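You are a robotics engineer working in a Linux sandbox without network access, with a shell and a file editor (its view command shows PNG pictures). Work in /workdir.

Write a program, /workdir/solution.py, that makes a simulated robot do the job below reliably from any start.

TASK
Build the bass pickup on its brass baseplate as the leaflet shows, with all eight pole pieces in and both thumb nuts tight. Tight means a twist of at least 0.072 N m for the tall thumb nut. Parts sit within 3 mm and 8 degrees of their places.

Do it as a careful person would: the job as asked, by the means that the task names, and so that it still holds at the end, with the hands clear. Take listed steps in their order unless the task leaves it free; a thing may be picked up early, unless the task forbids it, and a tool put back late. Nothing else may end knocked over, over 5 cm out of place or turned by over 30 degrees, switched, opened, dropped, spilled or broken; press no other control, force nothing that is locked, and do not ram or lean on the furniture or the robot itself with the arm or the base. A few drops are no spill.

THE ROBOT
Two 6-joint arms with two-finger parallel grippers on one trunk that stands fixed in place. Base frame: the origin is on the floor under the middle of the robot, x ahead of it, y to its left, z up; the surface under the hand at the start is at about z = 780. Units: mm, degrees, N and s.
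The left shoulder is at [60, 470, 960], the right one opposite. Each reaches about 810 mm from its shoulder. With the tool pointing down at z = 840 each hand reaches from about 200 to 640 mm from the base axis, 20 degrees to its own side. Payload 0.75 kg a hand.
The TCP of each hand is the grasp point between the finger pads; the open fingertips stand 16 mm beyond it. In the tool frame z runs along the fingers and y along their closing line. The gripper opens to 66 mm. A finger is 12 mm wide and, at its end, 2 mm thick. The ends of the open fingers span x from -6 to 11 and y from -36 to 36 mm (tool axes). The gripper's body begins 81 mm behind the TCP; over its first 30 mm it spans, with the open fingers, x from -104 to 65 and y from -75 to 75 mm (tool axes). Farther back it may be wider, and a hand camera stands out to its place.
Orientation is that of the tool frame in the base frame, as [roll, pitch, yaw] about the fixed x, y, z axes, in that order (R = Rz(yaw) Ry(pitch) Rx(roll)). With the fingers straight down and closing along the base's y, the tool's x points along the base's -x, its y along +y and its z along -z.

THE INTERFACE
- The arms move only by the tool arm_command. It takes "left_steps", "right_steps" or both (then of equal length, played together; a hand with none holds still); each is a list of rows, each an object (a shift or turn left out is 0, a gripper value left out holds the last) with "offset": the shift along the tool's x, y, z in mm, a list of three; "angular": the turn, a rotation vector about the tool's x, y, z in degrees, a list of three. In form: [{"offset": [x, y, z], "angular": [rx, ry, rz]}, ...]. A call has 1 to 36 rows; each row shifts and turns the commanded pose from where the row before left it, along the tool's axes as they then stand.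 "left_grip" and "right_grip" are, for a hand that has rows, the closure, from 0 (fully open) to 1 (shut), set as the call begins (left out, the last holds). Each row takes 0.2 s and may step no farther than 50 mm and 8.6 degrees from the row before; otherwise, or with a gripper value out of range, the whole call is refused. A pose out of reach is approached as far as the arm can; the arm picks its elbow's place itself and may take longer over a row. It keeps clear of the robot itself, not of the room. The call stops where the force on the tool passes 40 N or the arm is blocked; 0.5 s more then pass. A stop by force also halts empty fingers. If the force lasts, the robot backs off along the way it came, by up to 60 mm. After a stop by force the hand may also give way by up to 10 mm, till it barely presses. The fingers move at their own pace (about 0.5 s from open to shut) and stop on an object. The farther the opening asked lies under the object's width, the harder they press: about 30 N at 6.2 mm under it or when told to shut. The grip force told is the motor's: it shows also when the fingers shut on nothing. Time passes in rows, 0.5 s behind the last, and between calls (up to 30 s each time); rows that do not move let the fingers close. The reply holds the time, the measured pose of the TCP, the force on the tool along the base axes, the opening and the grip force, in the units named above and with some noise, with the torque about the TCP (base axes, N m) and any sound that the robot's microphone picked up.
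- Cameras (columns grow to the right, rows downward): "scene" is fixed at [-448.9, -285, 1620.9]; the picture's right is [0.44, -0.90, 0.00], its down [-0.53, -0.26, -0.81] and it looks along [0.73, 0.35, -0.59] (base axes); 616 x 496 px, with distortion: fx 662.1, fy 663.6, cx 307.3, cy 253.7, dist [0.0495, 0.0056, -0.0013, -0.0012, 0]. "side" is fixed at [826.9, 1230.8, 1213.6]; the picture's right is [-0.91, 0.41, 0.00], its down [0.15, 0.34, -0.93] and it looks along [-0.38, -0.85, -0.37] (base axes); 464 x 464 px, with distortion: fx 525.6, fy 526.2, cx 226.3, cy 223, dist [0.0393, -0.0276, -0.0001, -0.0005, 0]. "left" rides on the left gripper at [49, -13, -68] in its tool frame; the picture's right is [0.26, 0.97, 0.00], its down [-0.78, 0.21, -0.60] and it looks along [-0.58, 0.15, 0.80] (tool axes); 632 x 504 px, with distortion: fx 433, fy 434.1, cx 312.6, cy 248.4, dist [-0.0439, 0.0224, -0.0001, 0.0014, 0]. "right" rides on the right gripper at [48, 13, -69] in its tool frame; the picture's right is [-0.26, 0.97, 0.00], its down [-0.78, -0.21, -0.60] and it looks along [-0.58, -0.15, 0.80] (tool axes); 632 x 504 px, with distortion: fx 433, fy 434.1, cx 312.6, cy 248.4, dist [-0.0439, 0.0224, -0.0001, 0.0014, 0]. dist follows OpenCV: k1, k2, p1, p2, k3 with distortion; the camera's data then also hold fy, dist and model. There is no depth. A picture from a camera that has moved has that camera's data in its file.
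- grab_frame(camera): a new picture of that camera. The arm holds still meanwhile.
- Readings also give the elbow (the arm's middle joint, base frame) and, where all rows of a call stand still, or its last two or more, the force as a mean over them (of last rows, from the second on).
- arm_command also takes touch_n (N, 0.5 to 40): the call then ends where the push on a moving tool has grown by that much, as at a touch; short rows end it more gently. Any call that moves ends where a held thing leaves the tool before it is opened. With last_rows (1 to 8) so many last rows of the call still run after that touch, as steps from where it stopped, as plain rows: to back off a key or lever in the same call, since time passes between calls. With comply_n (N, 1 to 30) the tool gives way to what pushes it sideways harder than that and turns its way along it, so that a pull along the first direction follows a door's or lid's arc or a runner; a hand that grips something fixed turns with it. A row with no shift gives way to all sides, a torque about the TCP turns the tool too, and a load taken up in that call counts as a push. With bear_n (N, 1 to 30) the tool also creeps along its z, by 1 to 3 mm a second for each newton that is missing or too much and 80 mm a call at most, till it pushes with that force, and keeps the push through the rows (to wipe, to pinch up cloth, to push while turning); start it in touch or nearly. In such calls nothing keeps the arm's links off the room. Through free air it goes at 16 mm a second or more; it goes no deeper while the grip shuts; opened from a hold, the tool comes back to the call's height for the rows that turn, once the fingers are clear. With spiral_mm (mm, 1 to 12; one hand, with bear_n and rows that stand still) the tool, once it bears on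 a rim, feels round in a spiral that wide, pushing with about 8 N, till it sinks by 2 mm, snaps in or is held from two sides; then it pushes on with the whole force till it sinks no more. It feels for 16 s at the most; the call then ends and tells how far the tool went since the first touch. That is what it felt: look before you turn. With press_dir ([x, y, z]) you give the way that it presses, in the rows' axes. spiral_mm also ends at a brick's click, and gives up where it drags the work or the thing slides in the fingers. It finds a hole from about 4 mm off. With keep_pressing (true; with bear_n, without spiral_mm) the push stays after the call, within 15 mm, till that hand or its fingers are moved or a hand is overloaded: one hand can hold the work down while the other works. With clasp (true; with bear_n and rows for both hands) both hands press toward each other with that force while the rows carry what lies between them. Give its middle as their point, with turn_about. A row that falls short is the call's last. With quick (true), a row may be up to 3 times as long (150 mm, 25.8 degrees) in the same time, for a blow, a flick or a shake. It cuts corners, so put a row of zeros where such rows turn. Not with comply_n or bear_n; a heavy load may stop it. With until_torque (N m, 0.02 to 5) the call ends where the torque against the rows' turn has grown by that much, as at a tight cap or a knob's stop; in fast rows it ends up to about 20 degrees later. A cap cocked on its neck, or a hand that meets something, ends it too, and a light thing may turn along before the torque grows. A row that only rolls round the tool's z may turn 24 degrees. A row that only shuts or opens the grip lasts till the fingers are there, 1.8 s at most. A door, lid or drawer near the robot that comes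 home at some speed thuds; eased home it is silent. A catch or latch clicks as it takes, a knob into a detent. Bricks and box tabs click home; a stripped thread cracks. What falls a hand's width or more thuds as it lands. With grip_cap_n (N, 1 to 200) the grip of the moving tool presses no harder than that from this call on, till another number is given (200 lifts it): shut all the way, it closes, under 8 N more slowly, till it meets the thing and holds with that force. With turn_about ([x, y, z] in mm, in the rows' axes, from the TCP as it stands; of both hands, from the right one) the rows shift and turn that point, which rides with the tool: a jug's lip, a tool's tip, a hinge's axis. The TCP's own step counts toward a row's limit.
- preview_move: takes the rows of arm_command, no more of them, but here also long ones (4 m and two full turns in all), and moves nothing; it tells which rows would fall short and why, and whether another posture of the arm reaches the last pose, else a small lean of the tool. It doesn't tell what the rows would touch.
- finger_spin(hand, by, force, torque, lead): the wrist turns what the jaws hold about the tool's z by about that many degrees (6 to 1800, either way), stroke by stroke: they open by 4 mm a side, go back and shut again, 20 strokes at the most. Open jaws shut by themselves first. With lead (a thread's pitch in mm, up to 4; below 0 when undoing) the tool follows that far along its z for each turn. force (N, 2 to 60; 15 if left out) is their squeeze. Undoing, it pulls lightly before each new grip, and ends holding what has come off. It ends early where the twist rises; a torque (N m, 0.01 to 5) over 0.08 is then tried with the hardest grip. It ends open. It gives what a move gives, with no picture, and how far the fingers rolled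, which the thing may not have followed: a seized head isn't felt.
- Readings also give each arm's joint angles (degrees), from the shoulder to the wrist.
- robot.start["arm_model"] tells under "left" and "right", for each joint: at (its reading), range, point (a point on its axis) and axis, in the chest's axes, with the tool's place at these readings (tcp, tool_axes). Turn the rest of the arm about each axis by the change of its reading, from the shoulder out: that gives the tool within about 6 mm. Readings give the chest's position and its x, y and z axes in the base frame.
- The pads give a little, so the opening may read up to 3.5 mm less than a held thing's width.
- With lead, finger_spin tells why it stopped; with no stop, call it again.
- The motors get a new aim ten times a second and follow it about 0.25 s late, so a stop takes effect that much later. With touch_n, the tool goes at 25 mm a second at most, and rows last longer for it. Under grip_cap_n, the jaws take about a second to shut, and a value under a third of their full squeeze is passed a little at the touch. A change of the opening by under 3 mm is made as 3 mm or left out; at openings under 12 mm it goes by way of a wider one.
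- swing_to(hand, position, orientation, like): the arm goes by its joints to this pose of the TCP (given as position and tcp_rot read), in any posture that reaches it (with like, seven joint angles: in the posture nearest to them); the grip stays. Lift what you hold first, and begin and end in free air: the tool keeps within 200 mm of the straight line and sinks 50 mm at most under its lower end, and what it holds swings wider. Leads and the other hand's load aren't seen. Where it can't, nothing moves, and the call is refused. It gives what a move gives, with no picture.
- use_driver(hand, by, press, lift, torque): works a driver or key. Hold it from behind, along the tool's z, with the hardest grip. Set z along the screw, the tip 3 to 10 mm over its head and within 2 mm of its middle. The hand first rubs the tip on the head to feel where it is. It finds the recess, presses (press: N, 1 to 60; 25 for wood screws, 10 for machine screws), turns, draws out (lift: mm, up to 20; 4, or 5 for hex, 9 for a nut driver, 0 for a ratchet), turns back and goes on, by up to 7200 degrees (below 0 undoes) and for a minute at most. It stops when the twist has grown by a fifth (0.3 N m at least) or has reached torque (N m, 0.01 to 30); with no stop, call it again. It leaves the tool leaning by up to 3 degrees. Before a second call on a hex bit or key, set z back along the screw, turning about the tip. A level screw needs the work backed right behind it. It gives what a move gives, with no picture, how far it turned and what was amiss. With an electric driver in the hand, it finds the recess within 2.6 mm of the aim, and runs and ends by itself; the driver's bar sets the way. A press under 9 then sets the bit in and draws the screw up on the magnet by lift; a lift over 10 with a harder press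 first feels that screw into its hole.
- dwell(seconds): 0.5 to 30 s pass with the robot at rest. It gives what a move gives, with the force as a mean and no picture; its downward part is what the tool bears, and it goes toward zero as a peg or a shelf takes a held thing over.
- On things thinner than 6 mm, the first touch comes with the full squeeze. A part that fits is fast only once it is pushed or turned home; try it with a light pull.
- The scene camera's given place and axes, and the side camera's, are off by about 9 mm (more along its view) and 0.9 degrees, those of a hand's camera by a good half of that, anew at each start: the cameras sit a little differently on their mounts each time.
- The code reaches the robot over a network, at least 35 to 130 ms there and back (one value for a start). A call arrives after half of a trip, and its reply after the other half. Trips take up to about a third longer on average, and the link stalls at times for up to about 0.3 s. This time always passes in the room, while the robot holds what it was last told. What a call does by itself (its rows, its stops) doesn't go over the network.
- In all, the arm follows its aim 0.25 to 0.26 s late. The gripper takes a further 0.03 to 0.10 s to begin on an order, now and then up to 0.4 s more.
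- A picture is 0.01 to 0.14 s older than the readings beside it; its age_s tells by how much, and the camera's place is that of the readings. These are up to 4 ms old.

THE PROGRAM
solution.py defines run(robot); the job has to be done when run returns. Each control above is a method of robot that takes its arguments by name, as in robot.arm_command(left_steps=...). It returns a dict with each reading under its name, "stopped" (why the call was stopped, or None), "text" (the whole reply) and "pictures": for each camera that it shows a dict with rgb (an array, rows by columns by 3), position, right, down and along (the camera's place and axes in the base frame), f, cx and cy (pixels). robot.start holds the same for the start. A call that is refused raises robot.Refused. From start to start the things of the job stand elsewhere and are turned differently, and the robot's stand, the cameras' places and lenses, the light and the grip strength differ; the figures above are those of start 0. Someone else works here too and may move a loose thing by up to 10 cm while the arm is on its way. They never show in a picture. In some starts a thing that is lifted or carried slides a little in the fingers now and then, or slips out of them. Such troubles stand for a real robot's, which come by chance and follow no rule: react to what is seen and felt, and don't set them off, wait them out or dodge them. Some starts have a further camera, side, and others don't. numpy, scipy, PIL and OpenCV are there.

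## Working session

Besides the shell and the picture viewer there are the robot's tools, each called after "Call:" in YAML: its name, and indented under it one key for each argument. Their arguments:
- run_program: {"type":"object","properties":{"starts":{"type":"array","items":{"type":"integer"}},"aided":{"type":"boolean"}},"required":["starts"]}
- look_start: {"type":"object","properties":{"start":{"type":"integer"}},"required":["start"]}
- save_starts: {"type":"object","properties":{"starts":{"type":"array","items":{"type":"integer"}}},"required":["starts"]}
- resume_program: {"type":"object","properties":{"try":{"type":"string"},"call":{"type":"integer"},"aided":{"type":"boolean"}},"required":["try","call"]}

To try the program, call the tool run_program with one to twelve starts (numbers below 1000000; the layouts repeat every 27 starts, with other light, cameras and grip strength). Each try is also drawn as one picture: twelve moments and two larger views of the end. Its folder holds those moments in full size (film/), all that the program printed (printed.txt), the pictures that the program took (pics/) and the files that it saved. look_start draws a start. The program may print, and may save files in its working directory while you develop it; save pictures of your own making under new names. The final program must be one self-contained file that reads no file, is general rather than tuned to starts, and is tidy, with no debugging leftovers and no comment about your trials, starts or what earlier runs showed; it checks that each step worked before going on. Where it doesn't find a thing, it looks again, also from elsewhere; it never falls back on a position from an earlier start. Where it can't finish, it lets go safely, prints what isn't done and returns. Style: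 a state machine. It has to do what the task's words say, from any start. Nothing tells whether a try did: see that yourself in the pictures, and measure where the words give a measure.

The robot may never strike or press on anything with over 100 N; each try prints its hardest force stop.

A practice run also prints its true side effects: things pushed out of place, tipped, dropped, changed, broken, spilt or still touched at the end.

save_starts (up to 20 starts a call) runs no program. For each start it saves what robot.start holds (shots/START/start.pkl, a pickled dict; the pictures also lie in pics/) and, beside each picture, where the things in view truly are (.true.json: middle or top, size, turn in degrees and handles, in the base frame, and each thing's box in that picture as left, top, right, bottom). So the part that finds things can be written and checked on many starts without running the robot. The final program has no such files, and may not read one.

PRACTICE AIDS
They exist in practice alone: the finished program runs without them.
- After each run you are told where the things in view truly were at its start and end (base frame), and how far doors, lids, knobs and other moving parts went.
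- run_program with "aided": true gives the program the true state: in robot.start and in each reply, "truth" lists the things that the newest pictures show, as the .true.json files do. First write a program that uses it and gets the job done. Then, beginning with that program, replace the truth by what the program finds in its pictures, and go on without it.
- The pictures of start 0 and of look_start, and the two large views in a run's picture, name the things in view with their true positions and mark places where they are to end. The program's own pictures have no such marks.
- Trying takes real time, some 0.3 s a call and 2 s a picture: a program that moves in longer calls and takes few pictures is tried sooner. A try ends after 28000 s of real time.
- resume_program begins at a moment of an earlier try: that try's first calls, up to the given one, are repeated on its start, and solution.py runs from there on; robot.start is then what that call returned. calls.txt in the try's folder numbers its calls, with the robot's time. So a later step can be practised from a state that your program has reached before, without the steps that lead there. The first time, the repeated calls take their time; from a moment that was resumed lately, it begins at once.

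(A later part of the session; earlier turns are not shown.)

```bash
cd /workdir && ls -la . src dev && wc -l src/*.py && nproc && free -g
```

```text
.:
total 104
drwxr-xr-x 10 agent agent  4096 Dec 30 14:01 .
drwxr-xr-x 22 root  root   4096 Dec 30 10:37 ..
drwxr-xr-x  2 agent agent  4096 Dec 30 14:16 __pycache__
-rwxr-xr-x  1 agent agent   248 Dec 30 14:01 build.sh
drwxr-xr-x  2 agent agent  4096 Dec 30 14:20 dev
-rw-r--r--  1 agent agent   636 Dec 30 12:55 mont.py
drwxr-xr-x  2 agent agent  4096 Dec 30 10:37 pics
drwxr-xr-x 23 agent agent  4096 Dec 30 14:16 runs
drwxr-xr-x 42 agent agent  4096 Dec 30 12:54 shots
-rw-r--r--  1 agent agent 49030 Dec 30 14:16 solution.py
drwxr-xr-x  2 agent agent  4096 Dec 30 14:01 src
drwxr-xr-x  3 agent agent  4096 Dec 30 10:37 start0
-rw-r--r--  1 agent agent   670 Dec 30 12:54 tab.py
drwxr-xr-x  2 agent agent  4096 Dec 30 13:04 v

dev:
total 280676
drwxr-xr-x  2 agent agent      4096 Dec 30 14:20 .
drwxr-xr-x 10 agent agent      4096 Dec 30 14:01 ..
-rw-r--r--  1 agent agent       526 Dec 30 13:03 a1.py
-rw-r--r--  1 agent agent      1223 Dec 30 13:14 a10.py
-rw-r--r--  1 agent agent      2721 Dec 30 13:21 a11.py
-rw-r--r--  1 agent agent       982 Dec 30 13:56 a12.py
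-rw-r--r--  1 agent agent       543 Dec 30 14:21 a13.py
-rw-r--r--  1 agent agent       849 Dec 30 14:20 a14.py
-rw-r--r--  1 agent agent       594 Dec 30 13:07 a2.py
-rw-r--r--  1 agent agent      2815 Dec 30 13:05 a3.py
-rw-r--r--  1 agent agent       536 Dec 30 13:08 a4.py
-rw-r--r--  1 agent agent      2934 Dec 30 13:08 a5.py
-rw-r--r--  1 agent agent       387 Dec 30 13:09 a6.py
-rw-r--r--  1 agent agent      1654 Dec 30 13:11 a7.py
-rw-r--r--  1 agent agent       830 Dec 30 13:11 a8.py
-rw-r--r--  1 agent agent       968 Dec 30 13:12 a9.py
-rw-r--r--  1 agent agent      1725 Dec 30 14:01 dbg.py
-rw-r--r--  1 agent agent      3368 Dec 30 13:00 e1.py
-rw-r--r--  1 agent agent 168568080 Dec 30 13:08 fit0.pkl
-rw-r--r--  1 agent agent 118727960 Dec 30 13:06 fit1.pkl
-rw-r--r--  1 agent agent      1370 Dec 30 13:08 k0.py
-rw-r--r--  1 agent agent      1369 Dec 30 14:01 load.py
-rw-r--r--  1 agent agent       770 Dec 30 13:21 mounts.pkl
-rw-r--r--  1 agent agent       940 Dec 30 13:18 t1.py
-rw-r--r--  1 agent agent       367 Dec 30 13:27 truth.py
-rw-r--r--  1 agent agent      7912 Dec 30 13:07 v0.py
-rw-r--r--  1 agent agent       908 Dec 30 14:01 x1.py
-rw-r--r--  1 agent agent       909 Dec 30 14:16 x2.py

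src:
total 64
drwxr-xr-x  2 agent agent  4096 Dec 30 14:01 .
drwxr-xr-x 10 agent agent  4096 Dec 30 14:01 ..
-rw-r--r--  1 agent agent  2774 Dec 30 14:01 1_geom.py
-rw-r--r--  1 agent agent  9002 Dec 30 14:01 2_shapes.py
-rw-r--r--  1 agent agent 11711 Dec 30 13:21 3_vision.py
-rw-r--r--  1 agent agent 13714 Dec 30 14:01 4_arm.py
-rw-r--r--  1 agent agent  6867 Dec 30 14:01 5_room.py
-rw-r--r--  1 agent agent  2328 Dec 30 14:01 8_job.py
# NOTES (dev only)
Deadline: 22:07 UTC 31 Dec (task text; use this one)
   82 src/1_geom.py
  224 src/2_shapes.py
  218 src/3_vision.py
  263 src/4_arm.py
  138 src/5_room.py
   54 src/8_job.py
  979 total
2
               total        used        free      shared  buff/cache   available
Mem:               3           0           3           0           0           3
Swap:              0           0           0
```

```bash
cd /workdir && cat src/1_geom.py src/2_shapes.py src/3_vision.py
```

```text
"""Builds the bass pickup: two magnets, two coils, eight pole pieces, the cover, two thumb nuts.

All planning is done in the bench frame: the base frame shifted sideways so that its z axis
goes through the middle of the baseplate. Each arm is calibrated against the work board with
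its hand camera, the parts are found by fitting their outlines to the pictures, and a state
machine fetches and fits them one by one, checking each step. Units: mm, degrees, N and s.
"""
import copy

import cv2
import numpy as np
from scipy.spatial import ConvexHull
from scipy.spatial.transform import Rotation


class Setback(Exception):
    """A step did not work; the state machine decides how to go on."""


# ---------------------------------------------------------------- geometry

X, Y, Z = np.eye(3)


def turn(axis, degrees):
    """Rotation matrices about a unit axis."""
    a = np.radians(np.asarray(degrees, float))[..., None, None]
    k = np.cross(np.eye(3), axis)
    return np.eye(3) + np.sin(a) * k + (1 - np.cos(a)) * (k @ k)


def pose(rotation=np.eye(3), position=(0, 0, 0)):
    """Homogeneous 4 x 4 poses."""
    rotation, position = np.asarray(rotation, float), np.asarray(position, float)
    T = np.zeros(np.broadcast_shapes(rotation.shape[:-2], position.shape[:-1]) + (4, 4))
    T[..., :3, :3], T[..., :3, 3], T[..., 3, 3] = rotation, position, 1
    return T


def shift(x=0.0, y=0.0, z=0.0):
    return pose(position=(x, y, z))


def inverse(T):
    return np.linalg.inv(T)


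def carry(T, points):
    """Points (n x 3) taken through one pose or through many."""
    return points @ np.swapaxes(T[..., :3, :3], -1, -2) + T[..., None, :3, 3]


def nudge(T, step):
    """T shifted by step[:3] and turned about its own origin by step[3:], in the outer axes."""
    return pose(Rotation.from_rotvec(step[3:], degrees=True).as_matrix() @ T[..., :3, :3], T[..., :3, 3] + step[:3])


def difference(A, B):
    """The step that nudges A to B."""
    rotation = B[..., :3, :3] @ np.swapaxes(A[..., :3, :3], -1, -2)
    return np.concatenate([B[..., :3, 3] - A[..., :3, 3], Rotation.from_matrix(rotation).as_rotvec(degrees=True)], -1)


def unit(v):
    return v / (np.linalg.norm(v, axis=-1, keepdims=True) + 1e-12)


def angle(a, b):
    return np.degrees(np.arccos(np.clip((unit(a) * unit(b)).sum(-1), -1, 1)))


def aligning(a, b):
    """The shortest rotation that takes direction a to direction b."""
    return turn(unit(np.cross(a, b)), angle(a, b))


def spread(T, shifts, turns):
    """Information matrix of a pose from its standard deviations along and about the axes of T."""
    axes = np.kron(np.eye(2), T[:3, :3])
    sigma = np.concatenate([np.broadcast_to(shifts, 3), np.broadcast_to(turns, 3)])
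    return axes @ np.diag(1.0 / sigma ** 2) @ axes.T


# ---------------------------------------------------------------- shapes

TABLE_Z, BOARD_Z, PLATE_Z, PIN_TOP_Z = 780.0, 792.0, 795.0, 809.0
BOARD = (-130.0, 90.0, -270.0, 270.0)
FRAME = (-31.95, 31.95, -81.55, 81.55)
BLOCK = (-108.0, -27.0, -262.0, -120.0)
ROWS = (-11.5, 11.5)
HOLES = (-28.5, -9.5, 9.5, 28.5)
PIN_Y, STUD_Y = 39.5, 64.0
MAGNET_H, COIL_H, POLE_H, COVER_H, EAR_H, NUT_H = 7.0, 13.0, 20.0, 23.5, 3.0, 22.0
POLE_R, NUT_R, COLLAR_R, COLLAR_H = 4.75, 9.0, 6.0, 4.0

# Tones: how the colour changes from the inside of an edge to its outside.
ANY, DARKER, LIGHTER = (0, 0, 0), (-0.4, -0.4, -0.2), (0.4, 0.4, 0.2)
OFF_WOOD, ONTO_WOOD, OFF_BLUE = (-1, 0, 0), (1, 0, 0), (0.7, 0, -0.3)


def rounded(x0, x1, y0, y1, r=0.0):
    """Corners of a rectangle with rounded corners, anticlockwise."""
    if not r:
        return np.array([(x1, y1), (x0, y1), (x0, y0), (x1, y0)], float)
    arcs = np.radians(90 * np.arange(4)[:, None] + np.linspace(0, 90, 6 if r > 4 else 3))
    return (rounded(x0 + r, x1 - r, y0 + r, y1 - r)[:, None] + r * np.stack([np.cos(arcs), np.sin(arcs)], -1)).reshape(-1, 2)


def circle(r, x=0.0, y=0.0, n=24):
    """Corners of a polygon whose sides touch the circle."""
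    a = 2 * np.pi * np.arange(n) / n
    return np.array([x, y]) + r / np.cos(np.pi / n) * np.c_[np.cos(a), np.sin(a)]


def at_height(outline, z):
    return np.c_[outline, np.full(len(outline), float(z))]


class Hull:
    """A convex solid."""

    def __init__(self, corners):
        self.corners = np.asarray(corners, float)
        self.planes = np.unique(ConvexHull(self.corners).equations.round(5), axis=0)
        self.low, self.high = self.corners.min(0), self.corners.max(0)

    def distance(self, points):
        return (points @ self.planes[:, :3].T + self.planes[:, 3]).max(-1)

    def hides(self, eye, points, margin):
        """Which points the solid, grown by margin, hides from the eye."""
        start = eye[..., None, :] @ self.planes[:, :3].T + self.planes[:, 3] - margin
        rate = (points - eye[..., None, :]) @ self.planes[:, :3].T
        crossing = -start / np.where(np.abs(rate) < 1e-9, 1e-9, rate)
        enter = np.where(rate <= -1e-9, crossing, 0).max(-1, initial=0)
        leave = np.where(rate > -1e-9, crossing, 1).min(-1, initial=1)
        return enter < leave


class Shape:
    """A thing as the cameras see it: convex solids and a table of sample points on its edges.

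    A sample lies between two faces. It shows when either face is turned to the eye or, for a
    contour, when just one is. Samples that are not 'exact' are never used to measure a pose.
    """

    def __init__(self, pitch):
        self.pitch, self.hulls, self.table = pitch, [], np.zeros((0, 18))

    def edge(self, a, b, face, side, tone=ANY, contour=False, exact=True):
        a, b = np.array(a, float), np.array(b, float)
        length = np.linalg.norm(b - a)
        n = max(1, round(length / self.pitch))
        points = a + np.outer((np.arange(n) + 0.5) / n, b - a)
        rest = np.r_[unit(b - a), face, side, tone, length / n, contour, exact]
        self.table = np.vstack([self.table, np.c_[points, np.tile(rest, (n, 1))]])

    def rim(self, outline, z, up, **style):
        """The edge round a level face, which looks up (1) or down (-1)."""
        corners = at_height(outline, z)
        for a, b in zip(corners, np.roll(corners, -1, 0)):
            self.edge(a, b, up * Z, unit(np.cross(b - a, Z)), **style)

    def hole(self, r, x, y, z, up, tone=DARKER, exact=True):
        corners = at_height(circle(r, x, y, 16 if r > 3 else 8), z)
        for a, b in zip(corners, np.roll(corners, -1, 0)):
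            self.edge(a, b, up * Z, up * Z + 1e-3 * unit(np.cross(Z, b - a)), tone, exact=exact)

    def solid(self, outline, z0, z1):
        self.hulls.append(Hull(np.vstack([at_height(outline, z0), at_height(outline, z1)])))

    def walls(self, outline, z0, z1, exact=True):
        """The upright contours of a prism."""
        corners = at_height(outline, 0)
        normals = unit(np.cross(np.roll(corners, -1, 0) - corners, Z))
        for corner, before, after in zip(corners, np.roll(normals, 1, 0), normals):
            self.edge(corner + z0 * Z, corner + z1 * Z, before, after, contour=True, exact=exact)

    def prism(self, outline, z0, z1, exact=True):
        self.solid(outline, z0, z1)
        self.rim(outline, z1, 1, exact=exact)
        self.rim(outline, z0, -1, exact=exact)
        self.walls(outline, z0, z1, exact)

    def showing(self, rows, eye):
        """Which of these rows of the table an eye (or each of many) in the shape's frame sees."""
        sight = eye[..., None, :] - rows[:, :3]
        first, second = (sight * rows[:, 6:9]).sum(-1) > 0, (sight * rows[:, 9:12]).sum(-1) > 0
        shown = np.where(rows[:, 16] > 0, first != second, first | second)
        for hull in self.hulls:
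            shown &= ~hull.hides(eye, rows[:, :3], -0.25)
        return shown

    @property
    def corners(self):
        return np.vstack([hull.corners for hull in self.hulls])


def bench_shape():
    s = Shape(3.0)
    s.solid(rounded(*FRAME), BOARD_Z, PLATE_Z)
    s.rim(rounded(*FRAME), 796, 1, tone=OFF_WOOD)
    s.solid(rounded(*BLOCK), BOARD_Z, 799)
    s.rim(rounded(*BLOCK), 799, 1, tone=OFF_WOOD)
    for x in (-90, -45):
        for y in (-140, -174, -208, -242):
            s.hole(5.1, x, y, 799, 1, OFF_WOOD)
            s.hole(5.1, x, y, BOARD_Z, 1, exact=False)
    for y in (165, 205):
        s.solid(rounded(-115, -40, y - 4, y + 4), BOARD_Z, 798)
        s.rim(rounded(-115, -40, y - 4, y + 4), 798, 1, tone=OFF_WOOD)
        s.rim(rounded(-115, -40, y - 4, y + 4), BOARD_Z, -1, exact=False)
    s.rim(rounded(*FRAME), BOARD_Z, -1, exact=False)
    s.rim(rounded(*BLOCK), BOARD_Z, -1, exact=False)
    s.rim(rounded(-27.3, 27.3, -75.4, 75.4), 795.5, 1, exact=False)
    for x in (-19.2, -3.9, 3.9, 19.2):
        s.prism(rounded(x - 0.75, x + 0.75, -30, 30), PLATE_Z, PLATE_Z + 2, exact=False)
    for sign in (-1, 1):
        s.prism(circle(2.5, 0, sign * STUD_Y, 8), PLATE_Z, PIN_TOP_Z, exact=False)
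        for x in ROWS:
            s.prism(circle(1.5, x, sign * PIN_Y, 6), PLATE_Z, PIN_TOP_Z, exact=False)
    s.pitch = 4.0
    s.solid(rounded(*BOARD), TABLE_Z, BOARD_Z)
    s.rim(rounded(*BOARD), BOARD_Z, 1, tone=OFF_BLUE, contour=True)
    s.rim(rounded(*BOARD), TABLE_Z + 1, -1, tone=OFF_BLUE, contour=True)
    s.rim(rounded(*BOARD), BOARD_Z, 1, exact=False)
    return s


def magnet_shape():
    s = Shape(2.0)
    s.prism(rounded(-37, 37, -6, 6), 0, MAGNET_H)
    return s


def coil_shape():
    s = Shape(2.5)
    flange = rounded(-46, 46, -11, 11, 9)
    s.solid(rounded(-44, 44, -9.5, 9.5, 8), 0, COIL_H)
    for face, inner, up in ((COIL_H, COIL_H - 1.5, 1), (0, 1.5, -1)):
        s.solid(flange, face, inner)
        s.rim(flange, face, up)
        s.rim(flange, inner, -up, exact=False)
        for x in HOLES:
            s.hole(5.05, x, 0, face, up)
        for x in (-PIN_Y, PIN_Y):
            s.hole(1.8, x, 0, face, up)
    return s


def pole_shape():
    s = Shape(1.5)
    s.prism(circle(POLE_R), 0.7, POLE_H - 0.7)
    s.solid(circle(POLE_R - 0.7, n=12), 0, POLE_H)
    s.rim(circle(POLE_R - 0.7, n=16), POLE_H, 1)
    s.rim(circle(POLE_R - 0.7, n=16), 0, -1)
    return s


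def cover_shape():
    s = Shape(3.0)
    s.prism(rounded(-49.7, 49.7, -26, 26, 3), 0, COVER_H)
    s.prism(rounded(-73, 73, -9, 9, 4), 0, EAR_H)
    for x in HOLES:
        for y in ROWS:
            s.hole(5.4, x, y, COVER_H, 1, ANY)
    for x in (-STUD_Y, STUD_Y):
        s.hole(2.7, x, 0, EAR_H, 1, ANY)
    return s


def nut_shape():
    s = Shape(1.8)
    s.prism(circle(NUT_R), COLLAR_H, NUT_H)
    s.prism(circle(COLLAR_R), 0, COLLAR_H)
    s.hole(2.8, 0, 0, NUT_H, 1, ANY)
    s.hole(2.8, 0, 0, 0, -1, ANY)
    return s


BENCH = bench_shape()

# A finger, for one on the tool's +y side with the jaws shut: the four corners of its tip and of
# its root (near and far from the camera, inner and outer), and the block that carries it.
TIP_X, TIP_Z, TIP_WIDTH, FULL_GAP = 3.6, 16.0, 10.4, 66.0
FINGER = np.array([(8.77, 0, 16), (8.77, 0.4, 16), (-1.6, 0, 16), (-1.6, 0.4, 16),
                   (21.1, 5.4, -44), (21.1, 25.6, -44), (-22.1, 5.4, -44), (-22.1, 22, -44)])
KNUCKLE = np.array([(x, y, z) for x in (-27, 27) for y in (0, 24) for z in (-40, -80)], float)


def finger_hulls(gap):
    return [Hull((corners + [0, gap / 2, 0]) * [1, side, 1]) for corners in (FINGER, KNUCKLE) for side in (-1, 1)]


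def finger_shape(gap):
    """The edges of both fingers that stand against the background in the hand camera."""
    s = Shape(1.0)
    for side in (-1, 1):
        c = (FINGER + [0, gap / 2, 0]) * [1, side, 1]
        for a, b, out in ((c[0], c[2], Z), (c[1], (c[1] + c[5]) / 2, X + side * Y), (c[2], (c[2] + c[6]) / 2, -X - side * Y)):
            s.edge(a + unit(b - a), b - unit(b - a), X - Z, X - Z + 1e-3 * out, LIGHTER)
    return s



OPEN_FINGERS = finger_hulls(FULL_GAP)

# ---------------------------------------------------------------- pictures

BINS = 12


class Trace:
    """Edge samples as one picture shows them: points, pixels, and normals that point outward."""

    def __init__(self, points, pixels, normals, tones, lengths):
        self.points, self.pixels, self.normals, self.tones, self.lengths = points, pixels, normals, tones, lengths

    def __len__(self):
        return len(self.points)

    def bins(self, count=BINS, period=np.pi):
        return np.round(np.arctan2(self.normals[:, 1], self.normals[:, 0]) * count / period).astype(int) % count


class View:
    """A picture, the pose T of its camera, and the fingers in front of it."""

    def __init__(self, picture):
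        self.rgb = np.asarray(picture["rgb"])[..., :3]
        self.focal = np.array([picture["f"], picture.get("fy", picture["f"])])
        self.centre = np.array([picture["cx"], picture["cy"]])
        self.lens = np.array(picture.get("dist", np.zeros(5)), float)
        axes = np.array([picture[name] for name in ("right", "down", "along")]).T
        self.T = pose(Rotation.from_matrix(axes).as_matrix(), picture["position"])
        self.image = cv2.GaussianBlur(self.rgb.astype(np.float32), (0, 0), 0.6)
        self.fingers, self.mount = [], np.eye(4)

    @property
    def eye(self):
        return self.T[:3, 3]

    def depth(self, points):
        return (points - self.eye) @ self.T[:3, 2]

    def project(self, points):
        q = (points - self.eye) @ self.T[:3, :3]
        x, y = (np.clip(q[..., k] / np.maximum(q[..., 2], 1e-3), -1.5, 1.5) for k in (0, 1))
        k1, k2, p1, p2, k3 = self.lens
        r = x * x + y * y
        gain = 1 + r * (k1 + r * (k2 + r * k3))
        bent = [x * gain + 2 * p1 * x * y + p2 * (r + 2 * x * x), y * gain + p1 * (r + 2 * y * y) + 2 * p2 * x * y]
        return np.stack(bent, -1) * self.focal + self.centre

    def within(self, pixels, border=4):
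        return ((pixels > border) & (pixels < np.array(self.rgb.shape[1::-1]) - 1 - border)).all(-1)

    def sees(self, points, others=(), margin=0.7):
        """Which points are in the picture and hidden neither by a finger nor by the (shape, pose) pairs."""
        seen = self.within(self.project(points)) & (self.depth(points) > 10)
        tool = self.T @ inverse(self.mount)
        for hulls, T, grown in [(self.fingers, tool, margin)] + [(s.hulls, T, -0.3) for s, T in others]:
            back = inverse(T)
            eye, local = carry(back, self.eye[None])[0], carry(back, points)
            for hull in hulls:
                seen[seen] = ~hull.hides(eye, local[seen], grown)
        return seen

    def trace(self, shape, T, others=(), exact=True, margin=0.7):
        rows = shape.table[shape.table[:, 17] >= exact]
        rows = rows[self.sees(carry(T, rows[:, :3]), others, margin)]
        rows = rows[shape.showing(rows, carry(inverse(T), self.eye[None])[0])]
        points = carry(T, rows[:, :3])
        pixels = self.project(points)
        along = unit(self.project(points + 0.1 * rows[:, 3:6] @ T[:3, :3].T) - pixels)
        side = rows[:, 9:12] - rows[:, 6:9] * (rows[:, 9:12] * rows[:, 6:9]).sum(1, keepdims=True) / \
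            (rows[:, 6:9] ** 2).sum(1, keepdims=True)
        outward = self.project(points + 0.1 * unit(side) @ T[:3, :3].T) - pixels
        normals = along[:, ::-1] * [-1, 1]
        normals *= np.where((normals * outward).sum(1) < 0, -1, 1)[:, None]
        return Trace(points, pixels, normals, rows[:, 12:15], rows[:, 15])

    def nearest_edges(self, trace, reach):
        """For each sample, how far along its normal the picture has an edge (nan: none within reach)."""
        steps = np.arange(-reach - 1, reach + 1.1, 0.5)
        profile = 0
        for aside in (-1, 0, 1):
            start = trace.pixels + aside * trace.normals[:, ::-1] * [-1, 1]
            grid = (start[:, None] + steps[:, None] * trace.normals[:, None]).astype(np.float32)
            profile = profile + cv2.remap(self.image, grid[..., 0], grid[..., 1], cv2.INTER_CUBIC,
                                          borderMode=cv2.BORDER_REPLICATE) / 3
        slope = profile[:, 2:] - profile[:, :-2]
        power = np.where(trace.tones.any(1)[:, None], (slope * trace.tones[:, None]).sum(2), np.sqrt((slope ** 2).mean(2)))
        before, here, after, steps = power[:, :-2], power[:, 1:-1], power[:, 2:], steps[2:-2]
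        merit = np.where((here >= before) & (here > after) & (here > 3), np.sqrt(np.abs(here)) * np.exp(-(steps / reach) ** 2), 0)
        best = (np.arange(len(merit)), merit.argmax(1))
        bend = np.minimum(before[best] - 2 * here[best] + after[best], -1e-6)
        return np.where(merit[best] > 0, steps[best[1]] + 0.25 * (before[best] - after[best]) / bend, np.nan)

    def leverage(self, trace, pivot):
        """Pixels along each normal for a step of the thing: mm along and degrees about the axes."""
        slope = np.stack([((self.project(trace.points + 0.01 * e) - trace.pixels) * trace.normals).sum(1) for e in (X, Y, Z)], 1) * 100
        return np.c_[slope, np.radians(np.cross(trace.points - pivot, slope))]

    def edge_strength(self):
        """Thin edges: their strength from 0 to 1, and their direction as a bin."""
        level = 16 * np.sqrt(cv2.GaussianBlur(self.image, (0, 0), 0.6) + 8)
        gx, gy = cv2.Scharr(level, -1, 1, 0) / 32, cv2.Scharr(level, -1, 0, 1) / 32
        direction = 0.5 * np.arctan2(2 * (gx * gy).mean(2), (gx * gx - gy * gy).mean(2))
        size = np.sqrt((gx * gx + gy * gy).mean(2))
        v, u = np.indices(size.shape, np.float32)
        for sign in (-1, 1):
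            beside = cv2.remap(size, u + sign * np.cos(direction), v + sign * np.sin(direction), cv2.INTER_LINEAR)
            peak = size >= beside if sign < 0 else peak & (size >= beside)
        floor = 0.8 + 2 * np.percentile(size, 30)
        return peak * np.clip(size / floor - 1, 0, 1), np.round(direction * BINS / np.pi).astype(int) % BINS


class Fit:
    """A measured pose, what the pictures tell about it, and how many samples met an edge."""

    def __init__(self, T, information, seen, met):
        self.T, self.information, self.seen, self.met = T, information, seen, met
        self.share = met / max(seen, 1)
        self.merit = met - 0.5 * seen


def fit_pose(views, shape, T, prior, reaches, others=(), expected=None, pivot=None, margin=0.7):
    """Moves a shape until its edges lie on those of the pictures.

    prior is the information about the step from the expected pose, taken about the pivot.
    """
    expected = T if expected is None else expected
    handle = np.eye(4) if pivot is None else inverse(expected) @ shift(*pivot)
    for reach in reaches:
        levers, misses, seen = [np.zeros((0, 6))], [np.zeros(0)], 0
        for view in views:
            trace = view.trace(shape, T, others, margin=margin)
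            if len(trace):
                miss = view.nearest_edges(trace, reach)
                found = np.isfinite(miss)
                levers.append(view.leverage(trace, (T @ handle)[:3, 3])[found])
                misses.append(miss[found])
                seen += len(trace)
        levers, misses = np.vstack(levers), np.concatenate(misses)
        pull, step, noise = prior @ difference(T @ handle, expected @ handle), np.zeros(6), max(reach / 3, 0.6)
        for scale in (2.0, 1.0, 0.7, 0.7):
            weights = 1 / (1 + ((misses - levers @ step) / (scale * noise)) ** 2) / noise ** 2
            information = levers.T @ (levers * weights[:, None])
            step = np.linalg.solve(information + prior, levers.T @ (weights * misses) + pull)
        T = nudge(T @ handle, step) @ inverse(handle)
    return Fit(T, information, seen, int((np.abs(misses - levers @ step) < 1.0).sum()))


def bench_guesses(view, span):
    """Poses of the bench that bring its outline onto the borders between blue and wood."""
    image, trace = view.image, view.trace(BENCH, np.eye(4))
    if len(trace) < 30:
        return []
    warmth = cv2.GaussianBlur(np.clip(warm(image) / 0.06, -1, 1), (0, 0), 1.5)[::2, ::2]
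    gx, gy = cv2.Sobel(warmth, -1, 1, 0), cv2.Sobel(warmth, -1, 0, 1)
    size, pad = np.hypot(gx, gy) + 1e-6, span // 2 + 40
    votes = [np.maximum((gx * np.cos(a) + gy * np.sin(a)) / size, 0) ** 8 * np.minimum(size / 2.5, 1)
             for a in np.arange(24, dtype=np.float32) * np.pi / 12]
    votes = [np.pad(cv2.GaussianBlur(cv2.dilate(v, np.ones((3, 3))), (0, 0), 1), pad) for v in votes]
    bins = (trace.bins(24, 2 * np.pi) + np.where(trace.tones[:, 0] < 0, 12, 0)) % 24
    middle, matches = trace.pixels.mean(0), []
    for roll in (-6, -3, 0, 3, 6):
        for scale in (0.9, 0.95, 1, 1.05, 1.1):
            pixels = (trace.pixels - middle) @ turn(Z, roll)[:2, :2].T * scale + middle
            total = np.zeros((span + 1, span + 1), np.float32)
            for (u, v), b in zip(np.round(pixels / 2).astype(int) + pad - span // 2, bins):
                total += votes[b][v:v + span + 1, u:u + span + 1]
            best = np.unravel_index(total.argmax(), total.shape)
            matches.append((total[best], pixels + 2 * (np.array(best[::-1]) - span // 2)))
    guesses = []
    for _, pixels in sorted(matches, key=lambda m: -m[0])[:6]:
        T = shift(*view.eye)
        for _ in range(3):
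            points = carry(T @ shift(*-view.eye), trace.points)
            now = view.project(points)
            levers = np.vstack([view.leverage(Trace(points, now, np.tile(n, (len(now), 1)), None, None), T[:3, 3]) for n in np.eye(2)])
            damping = spread(T, 12.0, 4.0) * 500
            pull = damping @ difference(T, shift(*view.eye))
            T = nudge(T, np.linalg.solve(levers.T @ levers + damping, levers.T @ (pixels - now).T.ravel() + pull))
        guesses.append(T @ shift(*-view.eye))
    return guesses


def warm(image):
    """Below zero on the blue board, above it on wood and brass."""
    return (image[..., 0] - image[..., 2]) / (image.sum(-1) + 20)


def find_bench(views):
    """Roughly where the baseplate is in the base frame, from the pattern of blue and wood."""
    cell, reach = 5, np.array([150, 300])
    x, y = np.meshgrid(*[np.arange(-r, r + 1, cell) for r in reach], indexing="ij")

    def inside(box):
        return (x > box[0]) & (x < box[1]) & (y > box[2]) & (y < box[3])

    pattern = np.where(inside(BOARD) & ~inside(FRAME) & ~inside(BLOCK), -1, 1).astype(np.float32)
    used = (x < 115).astype(np.float32)
    corner = np.array([240, -340]) - reach
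    x, y = np.meshgrid(np.arange(corner[0], 800, cell), np.arange(corner[1], 760, cell), indexing="ij")
    points, total = np.stack([x, y, np.full(x.shape, BOARD_Z)], -1), 0
    for view in views:
        pixels = view.project(points).astype(np.float32)
        colour = cv2.remap(cv2.GaussianBlur(view.image, (0, 0), 1), pixels[..., 0], pixels[..., 1], cv2.INTER_LINEAR)
        valid = (view.within(pixels) & (view.depth(points) > 50) & (colour.max(-1) > 60)).astype(np.float32)
        value = np.clip(warm(colour), -0.15, 0.25) * valid

        def summed(a, b):
            return cv2.matchTemplate(a, b, cv2.TM_CCORR)

        n = summed(valid, used) + 1
        mean_value, mean_pattern = summed(value, used) / n, summed(valid, pattern * used) / n
        joint = summed(value, pattern * used) / n - mean_value * mean_pattern
        variances = np.maximum(summed(value ** 2, used) / n - mean_value ** 2, 1e-3) * np.maximum(1 - mean_pattern ** 2, 0.3)
        total = total + cv2.GaussianBlur(np.maximum(joint, 0) ** 2 / variances * np.sqrt(n / used.sum()), (0, 0), 2)
    best = np.unravel_index(total.argmax(), total.shape)
    return np.r_[corner + reach + cell * np.array(best), 0.0], total[best]
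```

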